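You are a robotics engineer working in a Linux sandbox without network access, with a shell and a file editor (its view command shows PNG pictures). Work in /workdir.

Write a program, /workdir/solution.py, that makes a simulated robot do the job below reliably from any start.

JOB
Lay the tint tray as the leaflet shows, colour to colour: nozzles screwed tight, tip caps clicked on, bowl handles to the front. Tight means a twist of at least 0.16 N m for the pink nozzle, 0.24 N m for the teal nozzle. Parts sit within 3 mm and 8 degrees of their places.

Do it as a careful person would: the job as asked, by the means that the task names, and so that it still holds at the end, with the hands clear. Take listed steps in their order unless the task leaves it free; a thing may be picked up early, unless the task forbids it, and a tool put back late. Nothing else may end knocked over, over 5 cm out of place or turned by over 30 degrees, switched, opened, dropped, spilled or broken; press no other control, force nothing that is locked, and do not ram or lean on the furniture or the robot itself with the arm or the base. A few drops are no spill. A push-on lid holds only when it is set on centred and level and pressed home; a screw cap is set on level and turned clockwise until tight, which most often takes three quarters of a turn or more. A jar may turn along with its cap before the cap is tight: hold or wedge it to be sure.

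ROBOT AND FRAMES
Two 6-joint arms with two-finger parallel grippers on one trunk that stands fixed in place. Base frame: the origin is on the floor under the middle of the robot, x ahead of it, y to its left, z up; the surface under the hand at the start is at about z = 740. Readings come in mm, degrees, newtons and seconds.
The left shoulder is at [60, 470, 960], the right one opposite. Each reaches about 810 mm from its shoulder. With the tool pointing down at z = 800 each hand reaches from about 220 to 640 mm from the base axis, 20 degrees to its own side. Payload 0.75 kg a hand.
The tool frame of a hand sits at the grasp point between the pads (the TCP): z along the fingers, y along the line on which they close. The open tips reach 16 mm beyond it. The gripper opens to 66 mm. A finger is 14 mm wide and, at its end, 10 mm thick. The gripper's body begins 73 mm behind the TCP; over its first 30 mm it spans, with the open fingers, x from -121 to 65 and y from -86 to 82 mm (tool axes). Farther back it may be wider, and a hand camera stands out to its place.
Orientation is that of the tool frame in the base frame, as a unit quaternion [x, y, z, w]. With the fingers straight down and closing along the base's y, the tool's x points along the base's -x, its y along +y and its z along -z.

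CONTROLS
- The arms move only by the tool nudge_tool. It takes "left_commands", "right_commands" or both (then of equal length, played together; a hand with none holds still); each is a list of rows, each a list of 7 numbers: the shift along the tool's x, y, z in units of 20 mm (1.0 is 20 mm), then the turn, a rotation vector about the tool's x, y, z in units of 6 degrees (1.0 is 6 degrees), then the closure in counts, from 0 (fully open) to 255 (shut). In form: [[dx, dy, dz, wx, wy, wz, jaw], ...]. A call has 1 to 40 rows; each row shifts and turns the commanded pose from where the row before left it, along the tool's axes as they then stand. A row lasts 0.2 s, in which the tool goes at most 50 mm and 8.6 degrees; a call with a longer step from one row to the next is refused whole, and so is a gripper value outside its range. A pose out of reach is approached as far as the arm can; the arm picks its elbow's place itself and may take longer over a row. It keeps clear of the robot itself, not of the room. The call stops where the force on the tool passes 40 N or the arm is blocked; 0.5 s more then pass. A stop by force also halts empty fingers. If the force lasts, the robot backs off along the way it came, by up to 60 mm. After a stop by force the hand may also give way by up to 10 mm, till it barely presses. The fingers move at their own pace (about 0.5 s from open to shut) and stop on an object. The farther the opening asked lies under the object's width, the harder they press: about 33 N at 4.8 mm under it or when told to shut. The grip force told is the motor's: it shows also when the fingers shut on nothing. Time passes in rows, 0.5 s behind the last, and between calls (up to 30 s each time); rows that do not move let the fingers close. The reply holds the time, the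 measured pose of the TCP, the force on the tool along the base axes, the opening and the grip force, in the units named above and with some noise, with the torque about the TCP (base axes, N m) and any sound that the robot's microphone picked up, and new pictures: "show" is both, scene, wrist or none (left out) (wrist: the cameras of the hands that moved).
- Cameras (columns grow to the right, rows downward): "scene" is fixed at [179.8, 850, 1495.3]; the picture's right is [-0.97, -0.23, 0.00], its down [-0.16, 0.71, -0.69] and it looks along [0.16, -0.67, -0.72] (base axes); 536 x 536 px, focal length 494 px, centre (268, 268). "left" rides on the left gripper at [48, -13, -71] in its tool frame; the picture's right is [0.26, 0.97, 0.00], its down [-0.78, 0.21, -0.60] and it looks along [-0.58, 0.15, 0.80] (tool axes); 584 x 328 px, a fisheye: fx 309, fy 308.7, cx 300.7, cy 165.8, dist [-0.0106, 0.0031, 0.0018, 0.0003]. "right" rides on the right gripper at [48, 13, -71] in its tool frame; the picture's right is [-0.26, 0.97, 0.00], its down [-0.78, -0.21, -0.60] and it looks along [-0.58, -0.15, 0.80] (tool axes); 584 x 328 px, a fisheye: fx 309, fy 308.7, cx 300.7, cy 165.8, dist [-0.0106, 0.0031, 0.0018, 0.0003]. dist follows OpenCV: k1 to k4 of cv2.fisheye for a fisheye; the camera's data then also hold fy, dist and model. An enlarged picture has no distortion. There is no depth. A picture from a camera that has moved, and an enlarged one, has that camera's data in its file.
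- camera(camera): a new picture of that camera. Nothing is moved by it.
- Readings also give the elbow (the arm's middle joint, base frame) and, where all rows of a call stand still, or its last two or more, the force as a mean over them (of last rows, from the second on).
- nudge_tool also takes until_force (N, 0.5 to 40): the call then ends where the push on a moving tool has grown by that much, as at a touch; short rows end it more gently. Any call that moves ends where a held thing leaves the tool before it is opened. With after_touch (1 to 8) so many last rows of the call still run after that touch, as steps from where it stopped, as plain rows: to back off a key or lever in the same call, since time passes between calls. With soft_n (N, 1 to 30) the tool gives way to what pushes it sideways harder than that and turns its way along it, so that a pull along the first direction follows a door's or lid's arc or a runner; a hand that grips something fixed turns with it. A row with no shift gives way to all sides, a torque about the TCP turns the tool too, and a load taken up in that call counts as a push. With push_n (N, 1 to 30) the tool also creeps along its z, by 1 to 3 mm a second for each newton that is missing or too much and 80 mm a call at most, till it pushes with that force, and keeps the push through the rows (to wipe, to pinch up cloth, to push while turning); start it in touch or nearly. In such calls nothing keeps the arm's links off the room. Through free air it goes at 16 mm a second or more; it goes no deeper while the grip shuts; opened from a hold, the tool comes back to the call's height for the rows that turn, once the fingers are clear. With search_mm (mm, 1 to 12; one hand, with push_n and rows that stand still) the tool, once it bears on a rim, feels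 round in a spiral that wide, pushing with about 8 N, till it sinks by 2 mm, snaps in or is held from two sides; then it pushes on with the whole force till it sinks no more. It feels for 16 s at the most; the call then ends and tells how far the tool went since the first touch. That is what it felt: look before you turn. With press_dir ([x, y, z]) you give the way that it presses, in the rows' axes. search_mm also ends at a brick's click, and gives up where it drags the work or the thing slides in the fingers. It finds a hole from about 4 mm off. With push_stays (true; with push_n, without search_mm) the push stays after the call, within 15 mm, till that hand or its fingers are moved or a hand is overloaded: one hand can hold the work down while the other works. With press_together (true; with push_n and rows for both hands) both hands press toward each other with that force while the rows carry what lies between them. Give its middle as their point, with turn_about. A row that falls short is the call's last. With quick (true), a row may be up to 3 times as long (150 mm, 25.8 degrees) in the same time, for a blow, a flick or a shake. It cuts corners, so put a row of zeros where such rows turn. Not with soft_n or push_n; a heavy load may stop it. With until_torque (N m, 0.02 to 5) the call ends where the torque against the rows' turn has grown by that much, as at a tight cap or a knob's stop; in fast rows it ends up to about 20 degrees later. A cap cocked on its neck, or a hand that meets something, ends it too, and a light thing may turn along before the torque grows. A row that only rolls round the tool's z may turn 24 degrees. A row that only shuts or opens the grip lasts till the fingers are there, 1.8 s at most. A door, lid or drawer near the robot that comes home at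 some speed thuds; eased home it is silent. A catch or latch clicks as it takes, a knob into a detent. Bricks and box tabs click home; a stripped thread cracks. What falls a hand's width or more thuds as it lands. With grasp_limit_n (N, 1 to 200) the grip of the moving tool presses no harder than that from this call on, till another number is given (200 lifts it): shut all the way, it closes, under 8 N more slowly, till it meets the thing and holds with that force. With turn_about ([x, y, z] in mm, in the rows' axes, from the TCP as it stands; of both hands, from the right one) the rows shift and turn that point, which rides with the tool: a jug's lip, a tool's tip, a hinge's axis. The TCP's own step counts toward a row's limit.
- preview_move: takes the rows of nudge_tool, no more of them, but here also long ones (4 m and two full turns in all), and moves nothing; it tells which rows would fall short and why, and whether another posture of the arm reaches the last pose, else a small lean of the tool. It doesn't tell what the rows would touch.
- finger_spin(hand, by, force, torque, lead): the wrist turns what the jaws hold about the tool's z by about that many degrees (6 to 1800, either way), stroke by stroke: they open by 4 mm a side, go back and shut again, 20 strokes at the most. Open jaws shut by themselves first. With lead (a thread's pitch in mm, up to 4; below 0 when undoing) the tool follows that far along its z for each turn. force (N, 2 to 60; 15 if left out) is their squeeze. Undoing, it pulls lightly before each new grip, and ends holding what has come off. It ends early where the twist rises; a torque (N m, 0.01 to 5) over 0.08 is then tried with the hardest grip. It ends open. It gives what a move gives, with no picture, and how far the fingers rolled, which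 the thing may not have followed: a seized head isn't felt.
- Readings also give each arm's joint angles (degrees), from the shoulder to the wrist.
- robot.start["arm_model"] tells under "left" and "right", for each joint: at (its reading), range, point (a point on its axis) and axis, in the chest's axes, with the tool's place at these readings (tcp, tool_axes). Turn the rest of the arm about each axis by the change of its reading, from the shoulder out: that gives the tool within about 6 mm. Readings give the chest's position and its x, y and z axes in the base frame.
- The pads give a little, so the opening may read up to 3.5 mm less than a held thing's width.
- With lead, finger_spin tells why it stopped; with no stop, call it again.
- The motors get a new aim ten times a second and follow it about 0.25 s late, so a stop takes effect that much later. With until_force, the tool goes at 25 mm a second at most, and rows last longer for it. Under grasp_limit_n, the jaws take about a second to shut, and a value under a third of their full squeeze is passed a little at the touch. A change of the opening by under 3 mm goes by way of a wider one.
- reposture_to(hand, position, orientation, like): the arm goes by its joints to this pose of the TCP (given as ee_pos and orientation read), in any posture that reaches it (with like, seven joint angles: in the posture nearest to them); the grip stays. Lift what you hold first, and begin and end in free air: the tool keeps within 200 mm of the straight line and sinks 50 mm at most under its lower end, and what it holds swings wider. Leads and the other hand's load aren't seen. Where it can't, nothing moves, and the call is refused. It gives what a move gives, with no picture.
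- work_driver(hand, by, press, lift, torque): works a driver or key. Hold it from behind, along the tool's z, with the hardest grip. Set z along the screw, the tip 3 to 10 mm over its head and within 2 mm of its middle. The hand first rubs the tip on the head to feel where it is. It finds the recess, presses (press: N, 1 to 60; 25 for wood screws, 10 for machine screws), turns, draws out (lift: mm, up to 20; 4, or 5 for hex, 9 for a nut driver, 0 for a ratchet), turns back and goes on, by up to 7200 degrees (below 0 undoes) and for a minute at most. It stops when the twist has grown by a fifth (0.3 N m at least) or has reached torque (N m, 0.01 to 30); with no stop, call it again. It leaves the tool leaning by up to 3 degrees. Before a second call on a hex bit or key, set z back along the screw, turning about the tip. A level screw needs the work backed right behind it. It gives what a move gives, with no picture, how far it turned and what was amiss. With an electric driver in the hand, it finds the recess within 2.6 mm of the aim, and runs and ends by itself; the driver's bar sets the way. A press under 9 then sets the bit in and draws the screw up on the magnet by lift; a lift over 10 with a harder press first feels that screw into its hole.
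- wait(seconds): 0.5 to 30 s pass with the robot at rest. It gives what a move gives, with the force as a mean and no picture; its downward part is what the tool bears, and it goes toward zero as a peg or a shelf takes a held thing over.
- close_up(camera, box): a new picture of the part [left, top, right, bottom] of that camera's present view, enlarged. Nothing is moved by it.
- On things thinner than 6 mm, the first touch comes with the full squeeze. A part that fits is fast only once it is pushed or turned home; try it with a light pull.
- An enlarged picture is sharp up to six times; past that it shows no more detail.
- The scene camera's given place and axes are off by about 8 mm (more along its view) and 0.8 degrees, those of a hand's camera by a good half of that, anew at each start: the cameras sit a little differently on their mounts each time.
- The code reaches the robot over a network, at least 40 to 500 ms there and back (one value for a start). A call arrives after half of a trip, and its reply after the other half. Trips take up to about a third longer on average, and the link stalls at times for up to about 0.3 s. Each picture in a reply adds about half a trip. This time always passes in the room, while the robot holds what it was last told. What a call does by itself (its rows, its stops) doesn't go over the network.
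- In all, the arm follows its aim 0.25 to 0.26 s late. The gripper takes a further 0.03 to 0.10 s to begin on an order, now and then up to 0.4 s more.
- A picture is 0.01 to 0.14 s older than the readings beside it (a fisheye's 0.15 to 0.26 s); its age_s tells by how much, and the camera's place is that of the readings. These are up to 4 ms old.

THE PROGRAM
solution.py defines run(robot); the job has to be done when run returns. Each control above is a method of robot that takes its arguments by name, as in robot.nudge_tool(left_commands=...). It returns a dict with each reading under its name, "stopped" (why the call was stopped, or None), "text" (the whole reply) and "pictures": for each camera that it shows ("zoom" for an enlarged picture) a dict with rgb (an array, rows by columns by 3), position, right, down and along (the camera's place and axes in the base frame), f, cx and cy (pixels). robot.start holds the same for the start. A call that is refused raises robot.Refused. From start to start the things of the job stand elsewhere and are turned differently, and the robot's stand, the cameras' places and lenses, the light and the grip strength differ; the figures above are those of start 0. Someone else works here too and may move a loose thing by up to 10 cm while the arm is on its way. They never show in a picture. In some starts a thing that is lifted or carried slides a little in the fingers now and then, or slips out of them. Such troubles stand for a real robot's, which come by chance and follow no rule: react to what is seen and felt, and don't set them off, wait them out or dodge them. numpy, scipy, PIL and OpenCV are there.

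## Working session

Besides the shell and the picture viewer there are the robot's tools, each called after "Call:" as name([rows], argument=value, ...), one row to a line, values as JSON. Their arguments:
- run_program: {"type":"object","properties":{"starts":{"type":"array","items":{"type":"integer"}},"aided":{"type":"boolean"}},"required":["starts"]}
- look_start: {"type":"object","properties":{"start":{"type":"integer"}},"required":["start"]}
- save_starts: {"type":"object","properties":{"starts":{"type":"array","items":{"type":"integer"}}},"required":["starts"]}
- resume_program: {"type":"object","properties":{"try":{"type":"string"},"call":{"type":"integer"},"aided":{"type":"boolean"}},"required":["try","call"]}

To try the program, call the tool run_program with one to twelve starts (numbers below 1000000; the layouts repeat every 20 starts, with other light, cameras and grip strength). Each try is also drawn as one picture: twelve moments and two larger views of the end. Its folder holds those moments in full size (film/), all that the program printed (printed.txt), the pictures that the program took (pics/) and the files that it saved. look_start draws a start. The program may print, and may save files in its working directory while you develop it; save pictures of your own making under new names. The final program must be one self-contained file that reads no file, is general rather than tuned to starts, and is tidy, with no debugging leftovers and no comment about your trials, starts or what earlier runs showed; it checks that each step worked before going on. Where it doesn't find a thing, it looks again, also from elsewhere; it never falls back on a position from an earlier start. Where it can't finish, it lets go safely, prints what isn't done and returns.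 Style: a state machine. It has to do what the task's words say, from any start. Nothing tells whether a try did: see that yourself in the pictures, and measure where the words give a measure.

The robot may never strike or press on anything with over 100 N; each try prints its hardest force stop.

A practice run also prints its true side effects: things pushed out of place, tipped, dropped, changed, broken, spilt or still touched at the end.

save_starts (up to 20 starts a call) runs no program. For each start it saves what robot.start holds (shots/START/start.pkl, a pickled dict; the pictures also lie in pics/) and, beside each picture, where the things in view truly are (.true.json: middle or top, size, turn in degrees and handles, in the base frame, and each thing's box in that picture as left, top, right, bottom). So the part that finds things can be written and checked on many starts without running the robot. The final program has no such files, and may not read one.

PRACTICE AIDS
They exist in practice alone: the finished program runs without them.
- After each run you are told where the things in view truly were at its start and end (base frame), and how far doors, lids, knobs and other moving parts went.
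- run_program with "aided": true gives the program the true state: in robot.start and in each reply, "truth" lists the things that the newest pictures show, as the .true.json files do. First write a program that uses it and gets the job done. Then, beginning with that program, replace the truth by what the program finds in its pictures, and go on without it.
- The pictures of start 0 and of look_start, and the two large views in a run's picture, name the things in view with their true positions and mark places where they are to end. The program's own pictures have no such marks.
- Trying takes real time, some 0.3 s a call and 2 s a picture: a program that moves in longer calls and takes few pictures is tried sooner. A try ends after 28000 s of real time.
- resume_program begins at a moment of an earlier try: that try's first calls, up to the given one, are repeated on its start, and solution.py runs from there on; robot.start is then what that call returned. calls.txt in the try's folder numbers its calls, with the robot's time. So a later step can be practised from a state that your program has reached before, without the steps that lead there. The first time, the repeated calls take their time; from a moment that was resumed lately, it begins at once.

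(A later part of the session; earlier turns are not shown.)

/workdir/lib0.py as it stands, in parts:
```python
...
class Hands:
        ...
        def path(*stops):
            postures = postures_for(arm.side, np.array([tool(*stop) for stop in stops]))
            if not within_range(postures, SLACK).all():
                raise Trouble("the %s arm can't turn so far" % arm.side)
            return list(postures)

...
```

View /tmp/b.png

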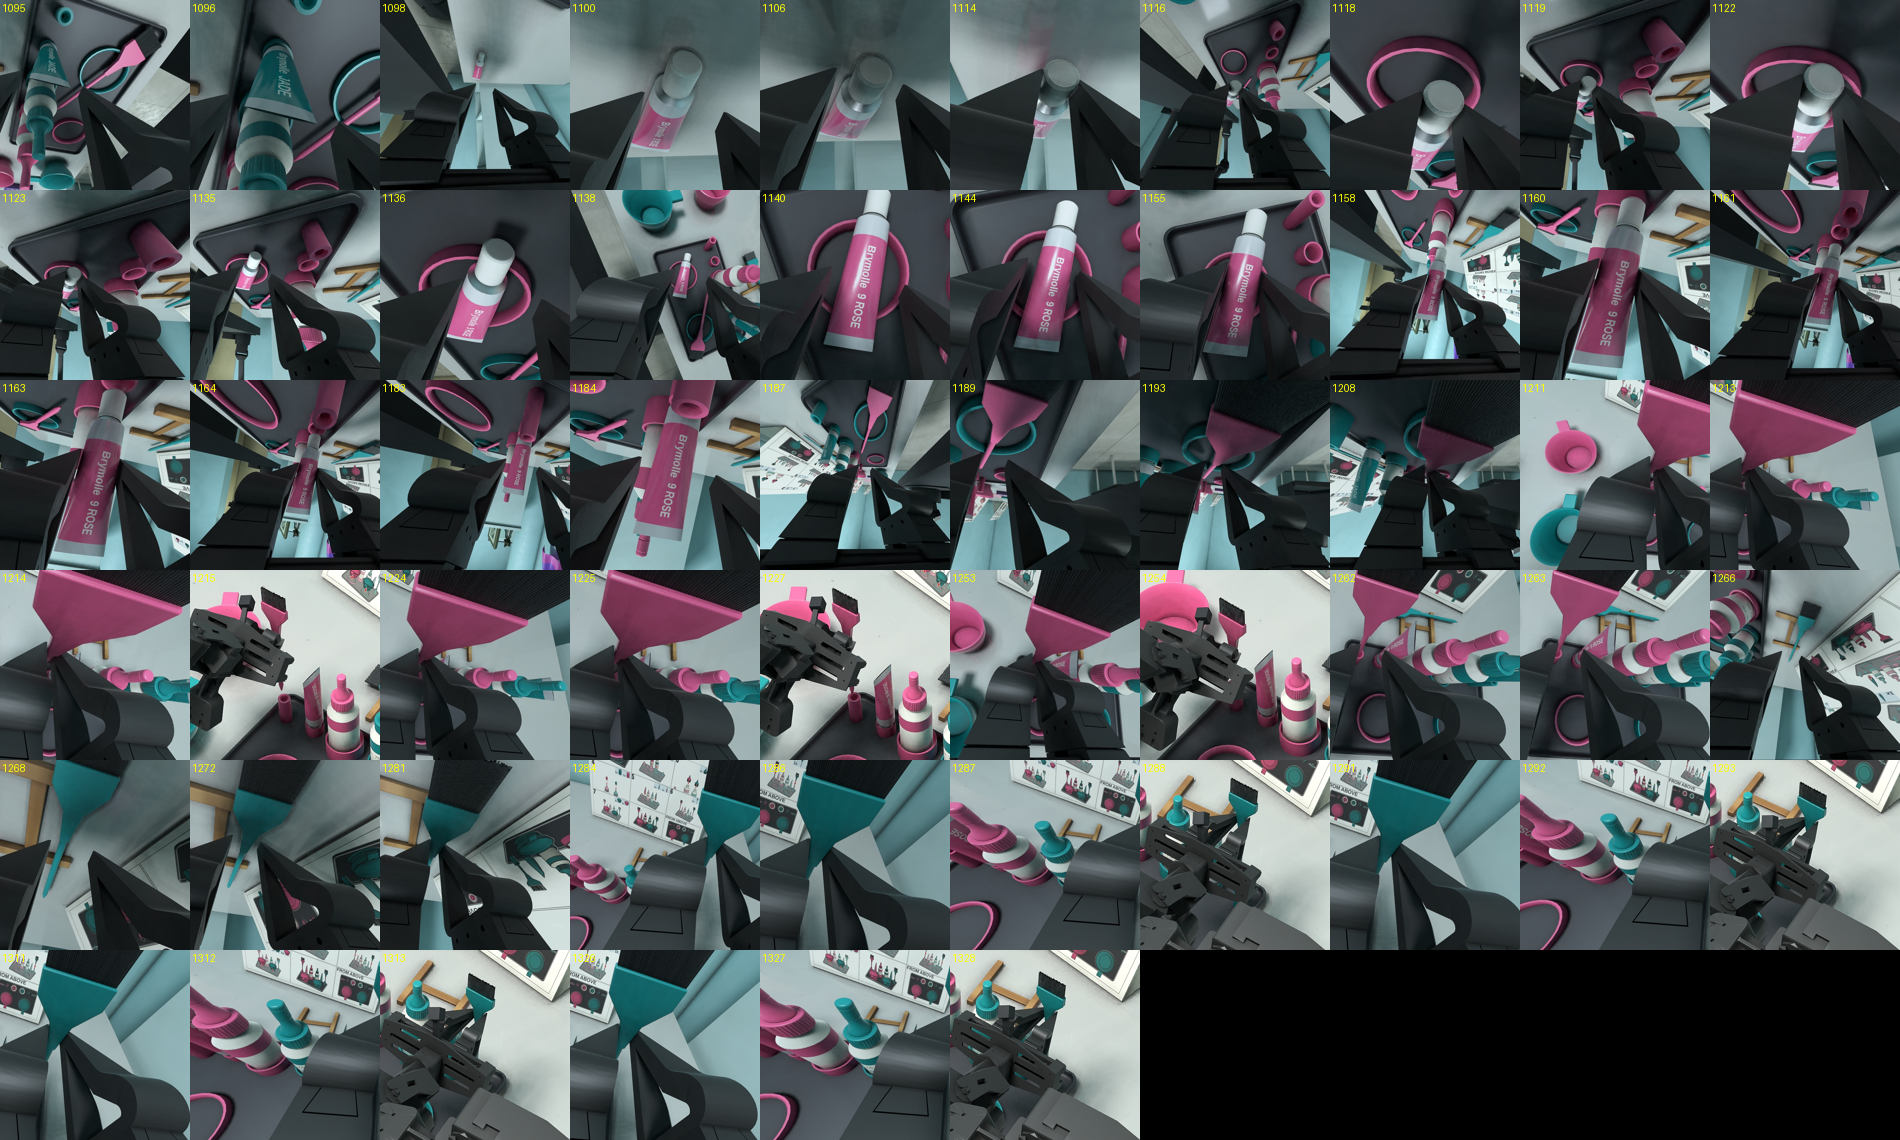

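```bash
cd /workdir; cat src/b_view.py; grep -n "BRUSH\|socket\|SOCKET" src/d_parts.py src/c_shapes.py | head -40; sed -n 1,171p src/e_room.py
```

```text
# ---------------------------------------------------------------- pictures and outlines

PINK, TEAL, DARK, PLAIN = 1, -1, 2, 0


def camera_pose(picture):
    axes = np.c_[picture["right"], picture["down"], picture["along"]]
    return frame(squared_up(axes), picture["position"])


class View:
    """A picture and the pose of the camera that took it."""

    def __init__(self, picture, pose=None):
        self.given = camera_pose(picture)
        self.pose = self.given if pose is None else pose
        self.focal = np.array([picture["f"], picture.get("fy", picture["f"])], float)
        self.centre = np.array([picture["cx"], picture["cy"]], float)
        self.dist = picture["dist"] if picture.get("model") == "fisheye" else None
        self.doubt, self.fingers, self.load, self.tool = 0.7, [], None, None
        self.rgb = picture["rgb"]
        self.size = np.array(self.rgb.shape[1::-1], float)
        colour = self.rgb.astype(np.float32)
        self.redness = colour[..., 0] - colour[..., 1]
        self.whiteness = np.ascontiguousarray(colour.min(axis=2))
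        wooden = colour[..., 1] - colour[..., 2] > 0.25 * np.abs(self.redness)
        self.hue = self.redness / (np.maximum(colour[..., 0], colour[..., 1]) + 12.0) * ~wooden
        self.tint = np.clip((self.hue - 0.20) / 0.10, 0, 1) - np.clip((-self.hue - 0.30) / 0.12, 0, 1)

    def mask(self, colour):
        """Where the picture shows this colour: its clear patches and their paler seams."""
        clear = (self.hue * colour > {PINK: 0.32, TEAL: 0.42}[colour]).astype(np.uint8)
        seamed = cv2.dilate(clear, np.ones((5, 5), np.uint8)) * (self.hue * colour > {PINK: 0.18, TEAL: 0.26}[colour])
        return cv2.morphologyEx(seamed, cv2.MORPH_CLOSE, np.ones((5, 5), np.uint8))

    def pixels(self, local):
        """The pixels of points that are given in the camera's own axes."""
        if self.dist is None:
            return self.centre + self.focal * local[..., :2] / np.maximum(local[..., 2:], 1e-3)
        radius = np.hypot(local[..., 0], local[..., 1]) + 1e-9
        angle = np.arctan2(radius, local[..., 2])
        bent = angle * np.polyval(np.r_[self.dist[::-1], 1.0], angle ** 2)
        return self.centre + self.focal * local[..., :2] * (bent / radius)[..., None]

    def project(self, points):
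        return self.pixels(carry(invert(self.pose), points))

    def on_level(self, pixels, height):
        """The points at this height that an undistorted picture shows at these pixels."""
        flat = (np.atleast_2d(pixels) - self.centre) / self.focal
        rays = np.c_[flat, np.ones(len(flat))] @ self.pose[:3, :3].T
        return self.pose[:3, 3] + rays * ((height - self.pose[2, 3]) / np.minimum(rays[:, 2], -1e-3))[:, None]

    def inside(self, pixels, margin=3.0):
        return ((pixels > margin) & (pixels < self.size - margin)).all(axis=-1)

    def scale_at(self, point):
        """Pixels to the mm at this point."""
        return self.focal[0] / max(norm(point - self.pose[:3, 3]), 40.0)

    def box_around(self, points, span):
        """The part of the picture that shows these points, at least `span` wide where they are."""
        pixels = np.clip(self.project(points), 0, self.size)
        low, high = pixels.min(axis=0), pixels.max(axis=0)
        half = np.minimum(max((high - low).max() + 16, span * self.scale_at(np.mean(points, axis=0))), self.size) / 2
        middle = np.clip((low + high) / 2, half, self.size - half)
        return [int(v) for v in np.r_[middle - half, middle + half]]


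def sample(image, pixels):
    grid = (pixels - 0.5).astype(np.float32)
    return cv2.remap(image, grid[..., 0], grid[..., 1], cv2.INTER_LINEAR, borderMode=cv2.BORDER_REPLICATE)


def depth_inside(polygon, pixels):
    """How far the pixels lie inside a convex polygon; below zero outside."""
    edge = np.roll(polygon, -1, axis=0) - polygon
    normal = np.c_[edge[:, 1], -edge[:, 0]] / (np.linalg.norm(edge, axis=1)[:, None] + 1e-9)
    return ((polygon * normal).sum(axis=1) - pixels @ normal.T).min(axis=1)


class Patch:
    """A convex piece of a thing as one view shows it, with the rims of its bore, if it has one."""

    def __init__(self, view, pose, piece, slack):
        self.piece, self.colour, self.slack = piece, piece.colour, slack
        self.to_piece = invert(pose)
        eye = carry(self.to_piece, view.pose[:3, 3])
        self.front = piece.faces[piece.faces @ np.r_[eye, 1.0] > 0]
        self.loops = [self._loop(view, invert(view.pose) @ pose, points) for points in [piece.points] + piece.bore]
        self.low, self.high = self.loops[0][1].min(axis=0), self.loops[0][1].max(axis=0)

    @staticmethod
    def _loop(view, to_camera, points):
        pixels = view.pixels(carry(to_camera, points))
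        order = cv2.convexHull(pixels.astype(np.float32), returnPoints=False).ravel()
        return points[order], pixels[order]

    @staticmethod
    def _rounded(edge, way):
        """The outline's direction at one end of each edge, where slight bends stand for an arc."""
        beside = np.roll(edge, way, axis=0)
        slight = (edge * beside).sum(axis=1) > 0.8 * np.linalg.norm(edge, axis=1) * np.linalg.norm(beside, axis=1)
        tangent = edge + beside * slight[:, None] + 1e-9
        return tangent / np.linalg.norm(tangent, axis=1)[:, None]

    def covers(self, pixels, margin):
        """Which pixels it fills, or misses by less than the margin."""
        filled = ((pixels > self.low - margin) & (pixels < self.high + margin)).all(axis=1)
        if filled.any():
            filled &= depth_inside(self.loops[0][1], pixels) > -margin
            if len(self.loops) > 1:
                filled &= ~np.all([depth_inside(rim, pixels) > margin for _, rim in self.loops[1:]], axis=0)
        return filled

    def behind(self, points):
        """Which of these points of the room it cannot hide, since it lies behind them."""
        return (carry(self.to_piece, points) @ self.front[:, :3].T + self.front[:, 3] > -0.3).any(axis=1)

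    def hides(self, points, pixels):
        hidden = self.covers(pixels, self.slack)
        if len(self.loops) > 1:
            hidden &= depth_inside(self.loops[-1][1], pixels) < self.slack
        return hidden & ~self.behind(points) if hidden.any() else hidden

    def border(self, spacing):
        """Points along the outline: in the thing's frame, as pixels, and their outward normals."""
        found = []
        for k, (points, pixels) in enumerate(self.loops):
            edge = np.roll(pixels, -1, axis=0) - pixels
            length = np.linalg.norm(edge, axis=1) + 1e-9
            run = np.r_[0.0, np.cumsum(length)]
            count = int(np.clip(run[-1] / spacing, 16, 160))
            at = (np.arange(count) + 0.5) * run[-1] / count
            i = np.searchsorted(run, at) - 1
            t = ((at - run[i]) / length[i])[:, None]
            spot = pixels[i] + edge[i] * t
            tangent = self._rounded(edge, 1)[i] * (1 - t) + self._rounded(edge, -1)[i] * t
            normal = np.c_[tangent[:, 1], -tangent[:, 0]] / np.linalg.norm(tangent, axis=1)[:, None] * (-1 if k else 1)
            keep = np.ones(count, bool)
            for m, (_, rim) in enumerate(self.loops):
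                if k and m and m != k:
                    keep &= depth_inside(rim, spot) > 1.0
            point = points[i] * (1 - t) + np.roll(points, -1, axis=0)[i] * t
            found.append((point[keep], spot[keep], normal[keep]))
        return [np.concatenate(column) for column in zip(*found)]


def patches(view, pose, pieces, slack=0.0):
    """The pieces that lie in front of the camera and in its picture."""
    ahead = invert(view.pose)[2] @ pose
    found = [Patch(view, pose, piece, slack) for piece in pieces if (piece.points @ ahead[:3] + ahead[3]).max() > 5]
    return [patch for patch in found if (patch.high > 0).all() and (patch.low < view.size).all()]


def outline(view, pose, pieces, others=(), spacing=6.0):
    """The visible colour borders of a thing: its points, their pixels, their normals and colours."""
    own = patches(view, pose, pieces)
    found = [(np.zeros((0, 3)), np.zeros((0, 2)), np.zeros((0, 2)), np.zeros(0))]
    for patch in own:
        point, spot, normal = patch.border(spacing)
        colour, place = np.full(len(point), patch.colour), carry(pose, point)
        rest = [other for other in own if other is not patch]
        if patch.colour == PLAIN:
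            for other in rest:
                if other.colour in (PINK, TEAL):
                    joint = other.piece.distance(point) < 0.2
                    colour[joint & other.covers(spot + 2.0 * normal, -1.0) & other.behind(place)] = other.colour
            normal = -normal
        elif patch.colour != DARK and not patch.piece.bore:
            inward = patch.piece.points.mean(axis=0) - point
            place = carry(pose, point + 1.2 * inward / np.linalg.norm(inward, axis=1)[:, None])
        keep = view.inside(spot) & (colour != PLAIN)
        for other in rest + list(others):
            if not keep.any():
                break
            if other.colour == patch.colour != PLAIN:
                keep &= ~other.covers(spot + 2.0 * normal, other.slack + 0.5)
            keep &= ~other.hides(place, spot - 2.0 * normal)
        found.append((point[keep], spot[keep], normal[keep], colour[keep]))
    return [np.concatenate(column) for column in zip(*found)]


def find_edges(view, spot, normal, colour, reach):
    """How far along each normal the picture's colour border lies, and whether there is one."""
    offsets = np.arange(-reach - 3.0, reach + 4.0)
    pixels = spot[:, None] + normal[:, None] * offsets[None, :, None]
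    dark = (colour == DARK)[:, None]
    profile = np.where(dark, -sample(view.whiteness, pixels), sample(view.redness, pixels) * colour[:, None])
    fall = -gaussian_filter1d(profile, 1.0, axis=1, order=1)[:, 2:-2]
    inner, outer, offsets = profile[:, 1:-5], profile[:, 5:-1], offsets[2:-2]
    peak = (fall[:, 1:-1] >= fall[:, :-2]) & (fall[:, 1:-1] > fall[:, 2:])
    peak &= np.where(dark, inner > 0.9 * outer, (inner > 12) & (outer < 0.55 * inner + 2))
    merit = np.where(peak, np.minimum(fall[:, 1:-1], 15) * np.exp(-0.5 * (offsets[1:-1] / (0.8 * reach)) ** 2), 0)
    k, rows = merit.argmax(axis=1) + 1, np.arange(len(spot))
    before, top, after = fall[rows, k - 1], fall[rows, k], fall[rows, k + 1]
    offset = offsets[k] + 0.5 * (before - after) / np.minimum(before - 2 * top + after, -1e-6)
    return offset, (merit.max(axis=1) > 2) & view.inside(spot + normal * offset[:, None])


class Fit:
    """A thing's pose, fitted to its outline in one or more views.

    `spread` is how far each of the pose's three shifts and three turns, in the axes of `about`,
    is expected to be off; a zero holds it fast. Each view may be off by its own `doubt` besides,
    and the colours may bleed a little over their borders.
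    """

    def __init__(self, views, pieces, pose, spread, about, reaches, others=None, start=None):
        self.views, self.pieces = views, pieces
        self.others = others or [()] * len(views)
        self.about, self.rest = about, invert(about) @ pose
        doubts = [view.doubt if len(views) > 1 else 0.0 for view in views]
        self.prior = 1.0 / np.maximum(np.r_[spread, np.repeat(doubts, 3), 0.2], 1e-4) ** 2
        self.x = np.zeros(len(self.prior)) if start is None else start.x
        self.information = np.zeros((len(self.x), len(self.x)))
        self.found, self.expected = np.zeros(len(views), int), np.zeros(len(views), int)
        for reach in reaches:
            self._round(reach)
        self.pose = self.about @ step(self.x[:6]) @ self.rest
        self.count = int(self.found.sum())
        self.support = self.count / max(self.expected.sum(), 1)
        self.good = self.count >= 10 and self.support >= 0.4
        self.denied = self.expected.sum() >= 16 and self.support < 0.3

    def seen_in(self, k, change=0.0):
        """The pose as view k alone has it."""
        return self.about @ step(self.x[:6] + np.r_[self.x[6 + 3 * k:9 + 3 * k], 0, 0, 0] + change) @ self.rest

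    def doubt_at(self, point):
        """How unsure the place of this point of the thing is."""
        slope = np.c_[np.eye(3), np.radians(np.cross(np.eye(3), carry(self.rest, point)).T)]
        return float(np.sqrt(np.trace(slope @ np.linalg.inv(self.information + np.diag(self.prior))[:6, :6] @ slope.T)))

    def _round(self, reach):
        error, slope, source = np.zeros(0), np.zeros((0, len(self.x))), np.zeros(0, int)
        for k, (view, others) in enumerate(zip(self.views, self.others)):
            point, spot, normal, colour = outline(view, self.seen_in(k), self.pieces, others)
            self.expected[k] = len(point)
            if len(point):
                offset, good = find_edges(view, spot, normal, colour, reach)
                here, *near = [(view.project(carry(self.seen_in(k, change), point[good])) * normal[good]).sum(axis=1)
                               for change in np.r_[np.zeros((1, 6)), np.eye(6) * 0.01]]
                rows = np.zeros((good.sum(), len(self.x)))
                rows[:, :6] = (np.array(near) - here).T / 0.01
                rows[:, 6 + 3 * k:9 + 3 * k] = rows[:, :3]
                rows[:, -1] = view.scale_at(self.about[:3, 3])
                error = np.r_[error, rows[:, -1] * self.x[-1] - offset[good]]
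                slope, source = np.r_[slope, rows], np.r_[source, [k] * len(rows)]
        scale, change = max(0.7, reach / 4.0), np.zeros(len(self.x))
        for _ in range(4):
            weight = 0.25 / (scale ** 2 + (error + slope @ change) ** 2)
            self.information = slope.T @ (slope * weight[:, None])
            change = -np.linalg.solve(self.information + np.diag(self.prior), slope.T @ (weight * error) + self.prior * self.x)
        self.x = self.x + change
        self.found = np.bincount(source[np.abs(error + slope @ change) < 1.6].astype(int), minlength=len(self.views))


def match_roughly(view, pose, pieces, reach):
    """The pose that slides, turns and scales a thing's outline onto its colours in the picture."""
    point, spot, normal, colour = outline(view, pose, pieces, spacing=12.0)
    if len(point) < 12:
        return pose
    tint = np.pad(cv2.GaussianBlur(view.tint, (0, 0), 2), 1)
    across, down = (grid.ravel() for grid in np.meshgrid(*[np.arange(-reach, reach + 1, 3)] * 2))

    def tint_at(pixels):
        rows = np.clip(pixels[:, 1:] + down + 1, 0, tint.shape[0] - 1).astype(int)
        return tint[rows, np.clip(pixels[:, :1] + across + 1, 0, tint.shape[1] - 1).astype(int)]

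    best, target, middle = -1.0, spot, spot.mean(axis=0)
    for roll in (-6, -3, 0, 3, 6):
        for size in (0.94, 1.0, 1.06):
            moved = middle + (spot - middle) @ turn(z=roll)[:2, :2].T * size
            merit = (colour[:, None] * (tint_at(moved - 3 * normal) - tint_at(moved + 4 * normal))).mean(axis=0)
            k = merit.argmax()
            if merit[k] > best:
                best, target = merit[k], moved + [across[k], down[k]]

    def placed(x):
        return view.pose @ step(x) @ invert(view.pose) @ pose

    def misses(x):
        return np.r_[(view.project(carry(placed(x), point)) - target).ravel() / 10, x[:3] / 6, x[3:] / 4]

    return placed(least_squares(misses, np.zeros(6)).x)


src/d_parts.py:75:BRUSH = Kind("brush", brush_shape,
src/d_parts.py:86:LEAFLET = (BOTTLE, NOZZLE, CAP, TUBE, BRUSH, BOWL)
src/d_parts.py:92:    It is `seated` in a socket or on a part, `fast` once screwed tight or clicked on, `propped` where it
src/c_shapes.py:111:SOCKETS = {"bottle": (62.0, 36.0, 26.9, 23.0, 24.8, 32.2),
src/c_shapes.py:119:    for x, y, outer, bore, mouth, top in SOCKETS.values():
src/c_shapes.py:128:BRUSH_REST = [block(PLAIN, (-45, 45), (y - 5, y + 5), (0, 10)) for y in (-40, 40)] + [block(PLAIN, (-6, 6), (-35, 35), (0, 4))]
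# ---------------------------------------------------------------- the room, and keeping clear of it

BACK_OFF = 45.0


class Solids:
    """Convex pieces, each grown by its margin, for quick tests against many points."""

    def __init__(self, pieces, margins, pose=np.eye(4)):
        faces = [piece.faces @ invert(pose) - [0, 0, 0, margin] for piece, margin in zip(pieces, margins)]
        self.spans = list(itertools.pairwise(np.cumsum([0] + [len(some) for some in faces])))
        self.faces = np.concatenate(faces).astype(np.float32)
        skins = [np.r_[piece.skin(24.0), piece.points[::max(1, len(piece.points) // 16)]] for piece in pieces]
        self.points = carry(pose, np.concatenate(skins))
        self.margins = np.repeat(margins, [len(skin) for skin in skins])

    def distance(self, points):
        if not len(points):
            return 99.0
        beyond = self.faces[:, :3] @ points.T.astype(np.float32, order="C") + self.faces[:, 3:]
        return float(min(beyond[first:last].max(axis=0).min() for first, last in self.spans))


@functools.lru_cache(maxsize=None)
def hand_solids(side, gap):
    return Solids(hand_shape(side, gap), [0.0, 0.0, 4.0, 4.0, 4.0, 4.0])


UPPER_BALLS = np.array([[0, 0, 0, 0, 0, 0, 0, 0, 28, 59.5], [60, 100, 140, 175, 210, 240, 270, 296, 300, 300],
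                        [55, 40, 30, 30, 30, 30, 32, 40, 50, 53]])
FORE_BALLS = np.array([[0.1, 0.17, 0.22, 0.27, 0.32, 0.37, 0.42, 0.48, 0.55, 0.63, 0.72, 0.81, 0.9, 1.0],
                       [46, 30, 26, 26, 26, 26, 26, 29, 31, 35, 37, 38, 38, 38]])
BALL_RADII = np.r_[UPPER_BALLS[2], FORE_BALLS[1]]


def arm_balls(side, q):
    """The tool's pose, and the centres of balls that fill the upper arm and the forearm."""
    elbow, wrist, pose = links(side, q)
    upper = SHOULDER[side] + UPPER_BALLS[:2].T @ (_about_z(q[0]) @ _about_y(q[1]))[:, ::2].T
    return pose, np.r_[upper, elbow + np.outer(FORE_BALLS[0], wrist - elbow)]


class Room:
    """The furniture, the things on the table and the arms."""

    def __init__(self):
        self.tray = Thing("tray", tray_shape() + TRAY_RIM)
        self.rest = Thing("brush rest", BRUSH_REST)
        self.parts = [Thing("%s %s" % (name, kind.name), kind.shape(colour), kind, colour)
                      for kind in LEAFLET for name, colour in (("pink", PINK), ("teal", TEAL))]
        self.corner = None
        self.arms = []

    def part(self, kind, colour):
        return next(part for part in self.parts if part.kind is kind and part.colour == colour)

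    def things(self):
        return [thing for thing in [self.tray, self.rest] + self.parts if thing.pose is not None]

    def base_of(self, part):
        """The thing that carries the part once it is in its place."""
        below = {NOZZLE: BOTTLE, CAP: NOZZLE}.get(part.kind)
        return self.part(below, part.colour) if below else self.tray

    def seat_of(self, part, base=None):
        """The part's pose in its place, but for its spin."""
        base = self.base_of(part).pose if base is None else base
        if part.kind.name in SOCKETS:
            x, y = SOCKETS[part.kind.name][:2]
            return base @ shift(x, y * part.colour, FLOOR)
        return base @ shift(z=NOZZLE_SEAT if part.kind is NOZZLE else CAP_SEAT)

    def move(self, thing, pose):
        """Gives a thing a new believed pose; the parts that sit in or on it go along."""
        for part in self.parts:
            if part.seated and self.base_of(part) is thing:
                self.move(part, pose @ invert(thing.pose) @ part.pose)
        thing.pose = pose

    def forget(self, thing):
        """Drops what is known of a part's place, and of those on it."""
        for part in self.parts:
            if part.seated and self.base_of(part) is thing:
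                self.forget(part)
        thing.pose = thing.grip = None
        thing.seated = thing.propped = thing.done = False

    def spin_error(self, part):
        """By how much a seated part is turned from how it should stand."""
        spin, period = heading((invert(self.tray.pose) @ part.pose)[:3, 0]) - part.kind.spin, part.kind.period
        return 0.0 if part.kind in ROUND else (spin + period / 2) % period - period / 2

    def on_rest(self):
        """The brushes that lie level and raised over the table."""
        lying_free = [part for part in self.things() if part.kind is BRUSH and part.grip is None and not part.propped]
        return [part for part in lying_free if 9 < part.centre()[2] - TABLE < 18 and self.ground(part.centre()) == TABLE]

    def place_rest(self):
        """Takes the brush rest, which has no colour to be seen by, to lie under its brushes."""
        brushes = [part.pose for part in self.on_rest()]
        middle = np.mean([carry(pose, [0, 0, 107]) for pose in brushes], axis=0) if brushes else None
        if brushes and (self.rest.pose is None or len(brushes) > 1 or norm(middle - self.rest.centre()) > 45):
            self.rest.pose = shift(*middle[:2], TABLE) @ turn(z=heading(brushes[0][:3, 2]) + 90)

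    def ground(self, place):
        """The height of the table, or of the tray's floor, at this place."""
        x, y, _ = carry(invert(self.tray.pose), place)
        return TABLE + FLOOR * (abs(x) < 100 and abs(y) < 165)

    def on_table(self, place):
        return (place[:2] > self.corner - 15).all() and (place[:2] < self.tray.pose[:2, 3] + [420, 520]).all()

    def boxes(self):
        """The furniture as boxes: the way into each one's frame, and its half sizes."""
        def box(*span):
            return shift(*-np.mean(span, axis=1)), np.ptp(span, axis=1) / 2

        boxes = [box((-300, 172), (-640, 640), (820, 882)), box((150, 1000), (-1000, 2000), (600, TABLE))]
        if self.corner is not None:
            x, y = self.corner
            boxes += [box((x + 85, x + 430), (y - 900, y - 37), (0, 1345)), box((x + 68, x + 430), (y - 900, y - 20), (1295, 1345))]
        if self.tray.pose is not None:
            x, y = self.tray.pose[:2, 3]
            behind = [thing.points()[:, 0].max() + 10 for thing in self.things() if thing.grip is None]
            leaflet = shift(max(behind + [x + 245]), y + 325, TABLE) @ turn(y=34) @ shift(50, 0, 165)
            boxes += [(invert(leaflet), np.array([50, 600, 165])), (invert(self.tray.pose), np.array([100, 165, FLOOR]))]
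        return boxes

    def space(self, arm, without=(), alone=False):
        return Space(self, arm, without, alone)


class Space:
    """The room as it stands now, as one arm has to reckon with it."""

    def __init__(self, room, arm, without, alone):
        self.side = arm.side
        standing = [thing.points() for thing in room.things() if thing.grip is None and thing not in without]
        self.cloud = np.concatenate(standing + [np.zeros((1, 3))])
        boxes = room.boxes()
        self.turns = np.concatenate([into[:3, :3] for into, _ in boxes])
        self.shifts = np.concatenate([into[:3, 3] for into, _ in boxes])[:, None]
        self.halves = np.concatenate([half for _, half in boxes])[:, None]
        other = next(one for one in room.arms if one is not arm)
        pose, centres = arm_balls(other.side, other.home if alone else other.q)
        hand = carry(pose, hand_solids(other.side, OPEN).points[::4])
        self.other, self.other_radii = np.r_[centres, hand], np.r_[BALL_RADII, np.full(len(hand), 15.0)] + 28.0

    def off_furniture(self, points):
        beyond = (np.abs(self.turns @ points.T + self.shifts) - self.halves).reshape(-1, 3, len(points))
        return (np.sqrt((np.maximum(beyond, 0) ** 2).sum(axis=1)) + np.minimum(beyond.max(axis=1), 0)).min(axis=0)

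    def clearance(self, q, gap, load=None):
        """How far the arm, and the solids `load` in its hand, keep from everything, beyond their margins."""
        pose, centres = arm_balls(self.side, q)
        least, radii, limb = 99.0, BALL_RADII, len(BALL_RADII)
        for solids in [hand_solids(self.side, float(round(gap)))] + ([load] if load else []):
            points = carry(pose, solids.points)
            centres, radii = np.r_[centres, points], np.r_[radii, solids.margins]
            near = ((self.cloud > points.min(axis=0) - 30) & (self.cloud < points.max(axis=0) + 30)).all(axis=1)
            least = min(least, solids.distance(carry(invert(pose), self.cloud[near])))
        least = min(least, (self.off_furniture(centres) - radii).min())
        if least < -2.0:
            return least
        low = np.flatnonzero(centres[:limb, 2] < TABLE + 260)
        if len(low):
            least = min(least, (cdist(centres[low], self.cloud[::4]).min(axis=1) - radii[low]).min() - 6.0)
        few = np.r_[0:limb, limb:len(centres):4]
        return min(least, (cdist(centres[few], self.other) - radii[few, None] - self.other_radii).min())
```

```bash
cd /workdir; python - <<'E'
from PIL import Image, ImageDraw
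import glob,os,json
d='runs/040_start218/pics/'
fs=sorted(glob.glob(d+'*_zoom.png'),key=lambda f:int(os.path.basename(f).split('_')[0]))
fs=[f for f in fs if 1328<int(os.path.basename(f).split('_')[0])<1380][:8]
W=Image.new('RGB',(4*400,2*400))
for k,f in enumerate(fs):
    j=Image.open(f).convert('RGB'); j.thumbnail((400,400)); ImageDraw.Draw(j).text((2,2),os.path.basename(f).split('_')[0],fill='yellow'); W.paste(j,((k%4)*400,(k//4)*400))
W.save('/tmp/b.png')
E
ls; ls runs/039_start100 | head -30
```

```text
an1.py
an2.py
bld.py
br.py
c1.py
c2.py
ck.py
dbg.py
dev.py
e1.py
e10a.py
e10b.py
e11a.py
e11b.py
e11c.py
e11d.py
e12a.py
e12b.py
e12c.py
e13a.py
e13b.py
e13c.py
e13d.py
e9a.py
e9b.py
e9c.py
e9d.py
e9e.py
e9f.py
ed.py
ex.py
exp
f1.py
f2.py
f3.py
f4.py
f5.py
f6.py
f7.py
f8.py
fi.py
fi.sh
final.py
final_040.py
fit0.py
g1.py
g2.py
g3.py
g4.py
h1.py
hops.pkl
js.py
lay.py
lg.py
lib0.py
mk.sh
mont.py
names.py
nt.sh
o1.txt
o14.txt
o2.txt
o38.txt
o6.txt
obs1.pkl
old
ov.py
ov2.py
p1.py
p10.py
p11.py
p1a.txt
p1b.txt
p2.py
p3.py
p4.py
p5.py
p6.py
p7.py
p8.py
p9.py
pics
plot.py
q1.py
q2.py
r1.py
rg.sh
runs
sh1.py
shots
sim.py
solution.py
src
src_ctx10
src_ctx11
src_ctx12
src_ctx8
src_ctx9
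st.py
start0
t13.py
t14.py
t15.py
tab.py
calls.txt
checkpoints.pkl
film
film.png
log.pkl
notes.txt
pics
printed.txt
solution.py
```

View /tmp/b.png

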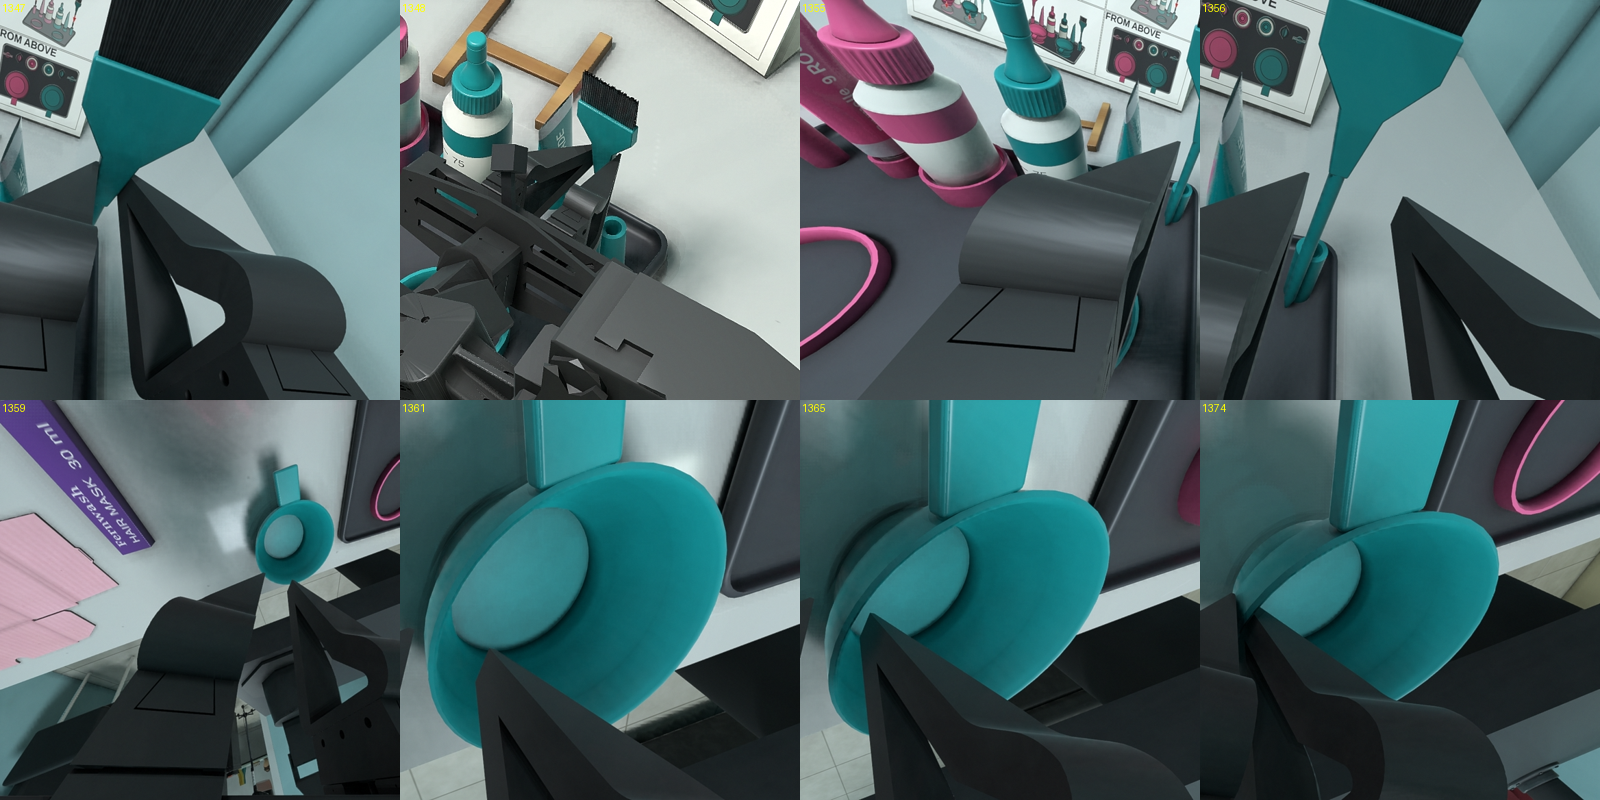

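```bash
cd /workdir; cat dev.py; cat bld.py; sed -n 85,132p src/c_shapes.py; sed -n 60,116p src/d_parts.py; grep -n "def look" -A22 src/g_arm.py
```

```text
import sys,json,pickle,numpy as np,cv2
sys.path.insert(0,'/workdir/src')
from base0 import *
from PIL import Image
def loadlog(d):
    L=pickle.load(open(f'{d}/log.pkl','rb'))
    for r in L:
        for p in r['pictures'].values(): p['rgb']=cv2.imdecode(np.frombuffer(p['rgb'],np.uint8),1)
    return L
def loadpic(f):
    c=json.load(open(f+'.json'))
    for k in('position','right','down','along','dist'):
        if k in c:c[k]=np.array(c[k])
    c['rgb']=np.array(Image.open(f+'.png').convert('RGB'));return c
def ray(c,u,v):
    x=(u-c['cx'])/c['f'];y=(v-c['cy'])/c.get('fy',c['f'])
    if c.get('model')=='fisheye':
        td=np.hypot(x,y);t=td;k=c['dist']
        for _ in range(8): t=td/(1+k[0]*t**2+k[1]*t**4+k[2]*t**6+k[3]*t**8)
        x,y=x*np.tan(t)/td,y*np.tan(t)/td
    return c['right']*x+c['down']*y+c['along']
def back(c,u,v,z):
    d=ray(c,u,v);return c['position']+d*(z-c['position'][2])/d[2]
def montage(ims,n,out,scale=1):
    if scale!=1: ims=[cv2.resize(i,None,fx=scale,fy=scale,interpolation=cv2.INTER_AREA) for i in ims]
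    w=max(i.shape[1] for i in ims);h=max(i.shape[0] for i in ims)
    M=np.zeros((h*((len(ims)+n-1)//n),w*n,3),np.uint8)
    for k,i in enumerate(ims): M[k//n*h:k//n*h+i.shape[0],k%n*w:k%n*w+i.shape[1]]=i
    Image.fromarray(M).save(out)
"""bld.py EXP [RUN CALL]: builds solution.py from src + harness + exp, optionally with a checkpoint"""
import sys,glob,pickle,zlib,base64
src=''.join(open(f).read().rstrip('\n')+'\n\n\n' for f in sorted(glob.glob('/workdir/src/[a-z]_*.py')))
open('/workdir/lib0.py','w').write(src)
import re,ast
tidy=''.join(l for l in src.splitlines(True) if not re.match(r'\s*(note\(|DEV\[|dev_log\(|dev_sweep\(|checkpoint\()',l)).rstrip('\n')+'\n'
tidy=re.sub(r'def (wrap|angle_between)\(.*\n.*\n\n\n','',tidy);tidy=re.sub(r'    def doubt_at\(.*\n(.+\n)+\n','',tidy)
compile(tidy,'final.py','exec');open('/workdir/final.py','w').write(tidy)
if sys.argv[1]=='final': open('/workdir/solution.py','w').write(tidy);sys.exit()
res=''
if len(sys.argv)>2:
    C=pickle.load(open(f'/workdir/runs/{sys.argv[2]}/checkpoints.pkl','rb'))
    if len(sys.argv)==3: [print(k,c['name']) for k,c in C.items()];sys.exit()
    res=base64.b64encode(zlib.compress(pickle.dumps(C[int(sys.argv[3])]))).decode()
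out=src+open('/workdir/exp/harness.py').read()+'RESUME=%r\n'%res+open('/workdir/exp/common.py').read()+open(f'/workdir/exp/{sys.argv[1]}.py').read()
compile(out,'solution.py','exec');open('/workdir/solution.py','w').write(out)
        return oblong((-3, 3), (-half, half), z)

    radius = 3.35 if colour == PINK else 3.15
    return [turned(colour, (1, 0), (radius, 12), (radius, 107)), Piece(colour, section(3.9, 107), section(7.8, 133.7)),
            Piece(colour, section(7.8, 133.7), section(19.7, 150.8), section(19.7, 164.3)),
            block(PLAIN, (-2, 2), (-19, 19), (164.3, 190))]


def bowl_shape(colour):
    return [turned(colour, (35.5, 0), (35.5, 13)), turned(colour, (35.5, 13), (45.6, 27), (50.5, 40), (53.9, 51.6)),
            block(colour, (53, 81.2), (-11.2, 11.2), (44.4, 51))]


def hand_shape(side, gap):
    pieces = []
    for way in (-1, 1):
        levels = [((-22, 20), 7, 28, -70), ((-31, 28), 6, 29, -42), ((-24, 18), 4, 24, -22), ((-1.5, 9), 0, 3, FINGERTIP)]
        pieces.append(Piece(PLAIN, *[oblong(xs, way * (gap / 2 + np.array([inner, outer])), z) for xs, inner, outer, z in levels]))
    camera = 13 if side == "right" else -13
    return pieces + [block(PLAIN, (-30, 30), (-86, 86), (-100, -68)), block(PLAIN, (-38, 36), (-32, 32), (-220, -100)),
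                     block(PLAIN, (30, 66), (camera - 14, camera + 14), (-89, -62)),
                     Piece(PLAIN, oblong((-66, -38), (-26, 26), -137), oblong((-121, -38), (-26, 26), -112),
                           oblong((-109, -100), (-26, 26), -88))]


#                     x, y of the pink one, outer radius, bore, mouth, height
SOCKETS = {"bottle": (62.0, 36.0, 26.9, 23.0, 24.8, 32.2),
           "tube": (66.0, 92.0, 13.4, 9.55, 11.55, 25.3),
           "brush": (60.0, 140.0, 8.9, 4.05, 6.0, 52.0),
           "bowl": (-38.0, 80.0, 41.1, 37.1, 38.85, 18.2)}


def tray_shape():
    pieces = []
    for x, y, outer, bore, mouth, top in SOCKETS.values():
        for colour in (PINK, TEAL):
            rims = [ring(radius, z, x, y * colour) for radius, z in ((bore, FLOOR), (bore, top - 3), (mouth, top))]
            pieces.append(Piece(colour, ring(outer, FLOOR, x, y * colour), ring(outer, top, x, y * colour), bore=rims))
    return pieces


TRAY_RIM = ([block(PLAIN, (x - 3, x + 3), (-165, 165), (0, 15)) for x in (-97, 97)]
            + [block(PLAIN, (-100, 100), (y - 3, y + 3), (0, 15)) for y in (-162, 162)])
BRUSH_REST = [block(PLAIN, (-45, 45), (y - 5, y + 5), (0, 10)) for y in (-40, 40)] + [block(PLAIN, (-6, 6), (-35, 35), (0, 4))]
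NOZZLE_SEAT = 100.0
CAP_SEAT = 38.0


              grips_across(10.5, 8, 31, (-15, 0, 15, 30), pad=2.5) + grips_across(11.5, 6, 31, (40, 50), cost=0.3)
              + grips_across(9, 7, 31, SIDELONG, cost=0.6),
              15, 0, 14, 1.0, [UPRIGHT, lying(15.5, at=15), lying(15.5, 23, at=17)])
CAP = Kind("tip cap", cap_shape,
           grips_across(11, 7, 12, (-15, 0, 15, 30, 40, 50)) + grips_across(9, 5, 12, (135, 150, 165), cost=0.6)
           + grips_across(10, 3.5, 12, (65, 75, 90, 105, 120, -60, -75, -90, -120), cost=0.6)
           + grips_across(10, 2.0, 12, (55, 65, 80, 100, 125, 135, -55, -65, -80, -100, -125, -135), cost=1.8, room=10),
           15, 0, 12, 1.5, [UPRIGHT, lying(6, at=9), shift(z=18) @ turn(x=180)])
TUBE = Kind("tube", tube_shape,
            grips_across(52, 7, 28, SIDELONG, EITHER_WAY, 0.1) + grips_across(66, 6, 30, SIDELONG[:4], EITHER_WAY, 0.2)
            + grips_across(45, 3.5, 27, SIDELONG, ASKEW, 0.7) + grips_across(98, 10, 34, (0, 15, 30, 45), EITHER_WAY)
            + grips_across(11, 4, 18, (60, 75, 90, 105, 120, -60, -75, -90, -105, -120), cost=1.0)
            + grips_across(11, 2.5, 18, (60, 70, 80, 90, 105, 120, -60, -75, -90, -105, -120), cost=1.8, room=11)
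            + grips_across(45, 2.5, 27, SIDELONG, ROLLED[::2] + (30, 150), 1.8, room=11),
            180, 90, 18, 1.8, [lying(10.3, 5, at=60)], lying(8.6, 6.4, at=60))
BRUSH = Kind("brush", brush_shape,
             grips_across(96, 6.5, 6.7, SIDELONG[:7], cost=0.6) + grips_across(96, 6.5, 6.7, SIDELONG[7:])
             + grips_across(96, 6.5, 6.7, (-50,), (0, 15, 30, 150, 165))
             + grips_across(157, 8, 39, (0, 15, 30), EITHER_WAY) + grips_across(157, 4, 39, (40, 50, -45, -55), EITHER_WAY, 0.3)
             + grips_across(120, 6.5, 11.5, SIDELONG[:7], EITHER_WAY, 0.9) + grips_across(120, 6.5, 11.5, SIDELONG[7:], EITHER_WAY, 0.3)
             + grips_across(96, 1.8, 6.7, (60, 75, 90, -60, -75), EITHER_WAY, 1.3)
             + grips_across(96, 4, 6.7, (60, 70, 80, 90, -50, -60, -70), ROLLED, 1.5, room=11)
             + grips_across(40, 6.5, 6.7, SIDELONG, ASKEW, 1.0),
             180, 0, 45, 2.0, [lying(13.5, at=107), lying(3.4, at=107)], lying(3.4, at=107))
BOWL = Kind("bowl", bowl_shape, rim_grips(), 360, 180, 11, 2.5, [UPRIGHT])
ROUND = (BOTTLE, NOZZLE, CAP)
LEAFLET = (BOTTLE, NOZZLE, CAP, TUBE, BRUSH, BOWL)


class Thing:
    """A thing and where it is believed to be; `grip` is its pose in the frame of the tool that holds it.

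    It is `seated` in a socket or on a part, `fast` once screwed tight or clicked on, `propped` where it
    lies on an edge. `penalties` count against the grips that have failed on it, `balks` against the one
    it is held in.
    """

    def __init__(self, name, pieces, kind=None, colour=PLAIN):
        self.name, self.pieces, self.kind, self.colour = name, pieces, kind, colour
        self.skin = np.concatenate([piece.skin(5.0) for piece in pieces])
        self.middle = (self.skin.min(axis=0) + self.skin.max(axis=0)) / 2
        self.pose = self.grip = None
        self.former_poses = []
        self.seated = self.fast = self.propped = self.done = False
        self.penalties = collections.Counter()
        self.balks = 0

    def failures(self):
        return sum(self.penalties.values())

    def points(self, pose=None):
        return carry(self.pose if pose is None else pose, self.skin)

    def centre(self):
        return carry(self.pose, self.middle)


384:    def look(self, points, span=120.0, doubt=0.7):
385-        """An undistorted picture around these points, at least `span` wide there."""
386-        box = self.camera_at(self.pose).box_around(points, span)
387-        view = View(self.robot.close_up(camera=self.side, box=box)["pictures"]["zoom"])
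388-        self._stands_at(view.given @ invert(self.given_mount))
389-        view.pose, view.doubt, view.load, view.tool = self.pose @ self.mount, doubt, self.load, self.pose
390-        view.fingers = patches(view, self.pose @ self.squint, hand_shape(self.side, self.gap)[:2], 1.5 * view.scale_at(self.pose[:3, 3]))
391-        return view
```

```bash
cd /workdir; for d in runs/039_start*; do echo $d $(wc -l < $d/calls.txt) ties $(grep -c ' tie ' $d/notes.txt) crosses $(grep -c ' cross ' $d/notes.txt); grep -n "PLAN.*brush\|TROUBLE" $d/notes.txt | cut -c1-170; done; cat ck.py
```

```text
runs/039_start100 1375 ties 13 crosses 13
357:[532 956s] TROUBLE the pink tip cap is not seen well in the fingers 
388:[548 994s] TROUBLE the pink tip cap is not seen well in the fingers 
531:[723 1293s] TROUBLE the pink bowl is not where it was 
555:[732 1326s] TROUBLE the pink bowl is not where it was 
583:[741 1356s] TROUBLE the pink bowl is not where it was 
657:[877 1581s] TROUBLE the fingers did not close on the pink tube 
686:[927 1698s] TROUBLE the fingers do not get round the pink tube 
798:[1079 1955s] PLAN teal brush [('left', 13, np.int64(165), 4.3, 'F')]
835:[1139 2042s] PLAN pink brush [('left', 42, np.int64(340), 7.6, array([ 60., 140.,   7.])), ('left', 14, np.int64(180), 1.5, 'F')]
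871:[1202 2132s] PLAN pink brush [('left', 14, np.int64(0), 1.5, 'F')]
runs/039_start101 1045 ties 10 crosses 10
516:[776 1389s] PLAN teal brush [('left', 13, np.int64(165), 3.3, 'F')]
552:[832 1477s] PLAN pink brush [('left', 50, np.int64(0), 7.0, array([-10., 183.,  22.])), ('left', 20, np.int64(180), 3.0, 'F')]
582:[875 1548s] PLAN pink brush [('left', 20, np.int64(180), 3.0, 'F')]
runs/039_start102 1006 ties 13 crosses 13
487:[722 1386s] PLAN teal brush [('left', 7, np.int64(165), 3.7, 'F')]
522:[787 1487s] PLAN pink brush [('left', 3, np.int64(0), 6.0, array([ 60., 140.,   7.])), ('left', 14, np.int64(0), 1.5, 'F')]
557:[847 1586s] PLAN pink brush [('left', 14, np.int64(180), 1.5, 'F')]
runs/039_start103 976 ties 10 crosses 10
92:[64 176s] PLAN pink brush [('left', 5, np.int64(0), 6.4, array([ 38., 156.,  22.]))]
553:[756 1385s] PLAN teal brush [('left', 43, np.int64(160), 5.4, 'F')]
589:[816 1474s] PLAN pink brush [('left', 13, np.int64(180), 2.7, 'F')]
runs/039_start104 1136 ties 13 crosses 13
354:[483 893s] TROUBLE the pink tip cap is not seen well in the fingers 
386:[502 934s] TROUBLE the pink tip cap is not seen well in the fingers 
642:[864 1526s] PLAN teal brush [('left', 7, np.int64(165), 4.5, 'F')]
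678:[919 1607s] PLAN pink brush [('left', 2, np.int64(0), 5.4, array([ 60., 140.,   7.])), ('left', 14, np.int64(0), 1.5, 'F')]
714:[975 1689s] PLAN pink brush [('left', 14, np.int64(180), 1.5, 'F')]
runs/039_start108 1187 ties 14 crosses 14
526:[821 1359s] PLAN teal brush [('left', 0, np.int64(345), 4.4, 'F')]
562:[889 1458s] PLAN pink brush [('left', 2, np.int64(345), 6.0, array([ 60., 140.,   7.])), ('left', 14, np.int64(180), 1.5, 'F')]
599:[954 1547s] PLAN pink brush [('left', 14, np.int64(180), 1.5, 'F')]
682:[1093 1748s] TROUBLE the pink bowl sits askew in the fingers 
runs/039_start109 1250 ties 18 crosses 16
399:[560 1107s] TROUBLE the fingers did not close on the pink tube 
573:[851 1598s] PLAN teal brush [('left', 23, np.int64(0), 4.2, 'F')]
592:[877 1660s] TROUBLE the teal brush sits askew in the fingers 
608:[889 1682s] PLAN teal brush [('left', 59, np.int64(0), 3.7, array([ 60., 140.,   7.])), ('left', 14, np.int64(180), 1.5, 'F')]
642:[949 1757s] TROUBLE the teal brush is not seen where it was put 
677:[956 1776s] PLAN teal brush [('left', 28, np.int64(180), 4.7, 'F')]
714:[1022 1878s] PLAN pink brush [('left', 2, np.int64(345), 6.1, array([ 60., 140.,   7.])), ('left', 14, np.int64(180), 1.5, 'F')]
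750:[1086 1975s] PLAN pink brush [('left', 14, np.int64(180), 1.5, 'F')]
runs/039_start112 1586 ties 16 crosses 16
80:[64 172s] PLAN pink brush [('left', 10, np.int64(195), 7.6, array([ 38., 156.,  22.]))]
697:[1087 1809s] TROUBLE the left arm was stopped: stopped in row 8 (left hand): the held thing left the tool; the commanded pose is now the measured one 
784:[1206 1993s] PLAN pink brush [('left', 13, np.int64(180), 2.9, 'F')]
820:[1271 2088s] PLAN teal brush [('left', 19, np.int64(180), 4.4, 'F')]
854:[1341 2192s] TROUBLE the teal brush is not seen where it was put 
893:[1350 2225s] PLAN teal brush [('right', 7, np.int64(195), 3.5, 'F')]
927:[1414 2321s] PLAN teal brush [('right', 16, np.int64(0), 2.1, 'F')]
runs/039_start113 1243 ties 13 crosses 13
563:[883 1524s] PLAN pink brush [('left', 56, np.int64(180), 7.0, array([-66., -23.,  22.])), ('left', 20, np.int64(180), 3.1, 'F')]
593:[934 1619s] PLAN pink brush [('left', 20, np.int64(180), 3.2, 'F')]
629:[990 1696s] PLAN teal brush [('left', 43, np.int64(150), 9.2, array([  60., -140.,    7.])), ('right', 15, np.int64(0), 1.8, 'F')]
664:[1061 1798s] PLAN teal brush [('right', 15, np.int64(0), 1.8, 'F')]
runs/039_start114 1400 ties 10 crosses 10
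77:[63 163s] PLAN pink brush [('left', 11, np.int64(180), 6.0, array([ 38., 156.,  22.]))]
111:[110 250s] PLAN teal brush [('left', 43, np.int64(160), 13.7, array([  38., -156.,   22.]))]
673:[1154 1790s] PLAN teal brush [('right', 13, np.int64(180), 2.7, 'F')]
708:[1215 1885s] PLAN pink brush [('left', 13, np.int64(180), 2.9, 'F')]
runs/039_start115 1267 ties 16 crosses 16
165:[206 397s] PLAN teal brush [('left', 59, np.int64(0), 8.3, array([ 60., 140.,   7.])), ('left', 7, np.int64(180), 6.2, array([16., 13., 22.]))]
193:[252 481s] PLAN teal brush [('left', 7, np.int64(180), 6.7, array([ 198., -106.,   12.]))]
350:[503 930s] TROUBLE the pink nozzle is not where it was 
485:[677 1261s] TROUBLE the teal tip cap is not where it was 
509:[700 1309s] TROUBLE the teal tip cap is not where it was 
722:[992 1780s] PLAN teal brush [('left', 13, np.int64(165), 3.8, 'F')]
758:[1051 1887s] PLAN pink brush [('left', 42, np.int64(340), 8.0, array([ 60., 140.,   7.])), ('left', 14, np.int64(180), 1.5, 'F')]
794:[1104 1978s] PLAN pink brush [('left', 14, np.int64(180), 1.5, 'F')]
import pickle,numpy as np,lay
def room_at(S,run,call):
    C=pickle.load(open(f'/workdir/runs/{run}/checkpoints.pkl','rb'));k=max(k for k in C if k<=call);c=C[k]
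    room=S.Room();room.corner=c['corner'];by={t.name:t for t in [room.tray,room.rest]+room.parts}
    for n,d in c['things'].items(): vars(by[n]).update(d)
    room.arms=[lay.A(S,'left'),lay.A(S,'right')]
    return room,by,c
```

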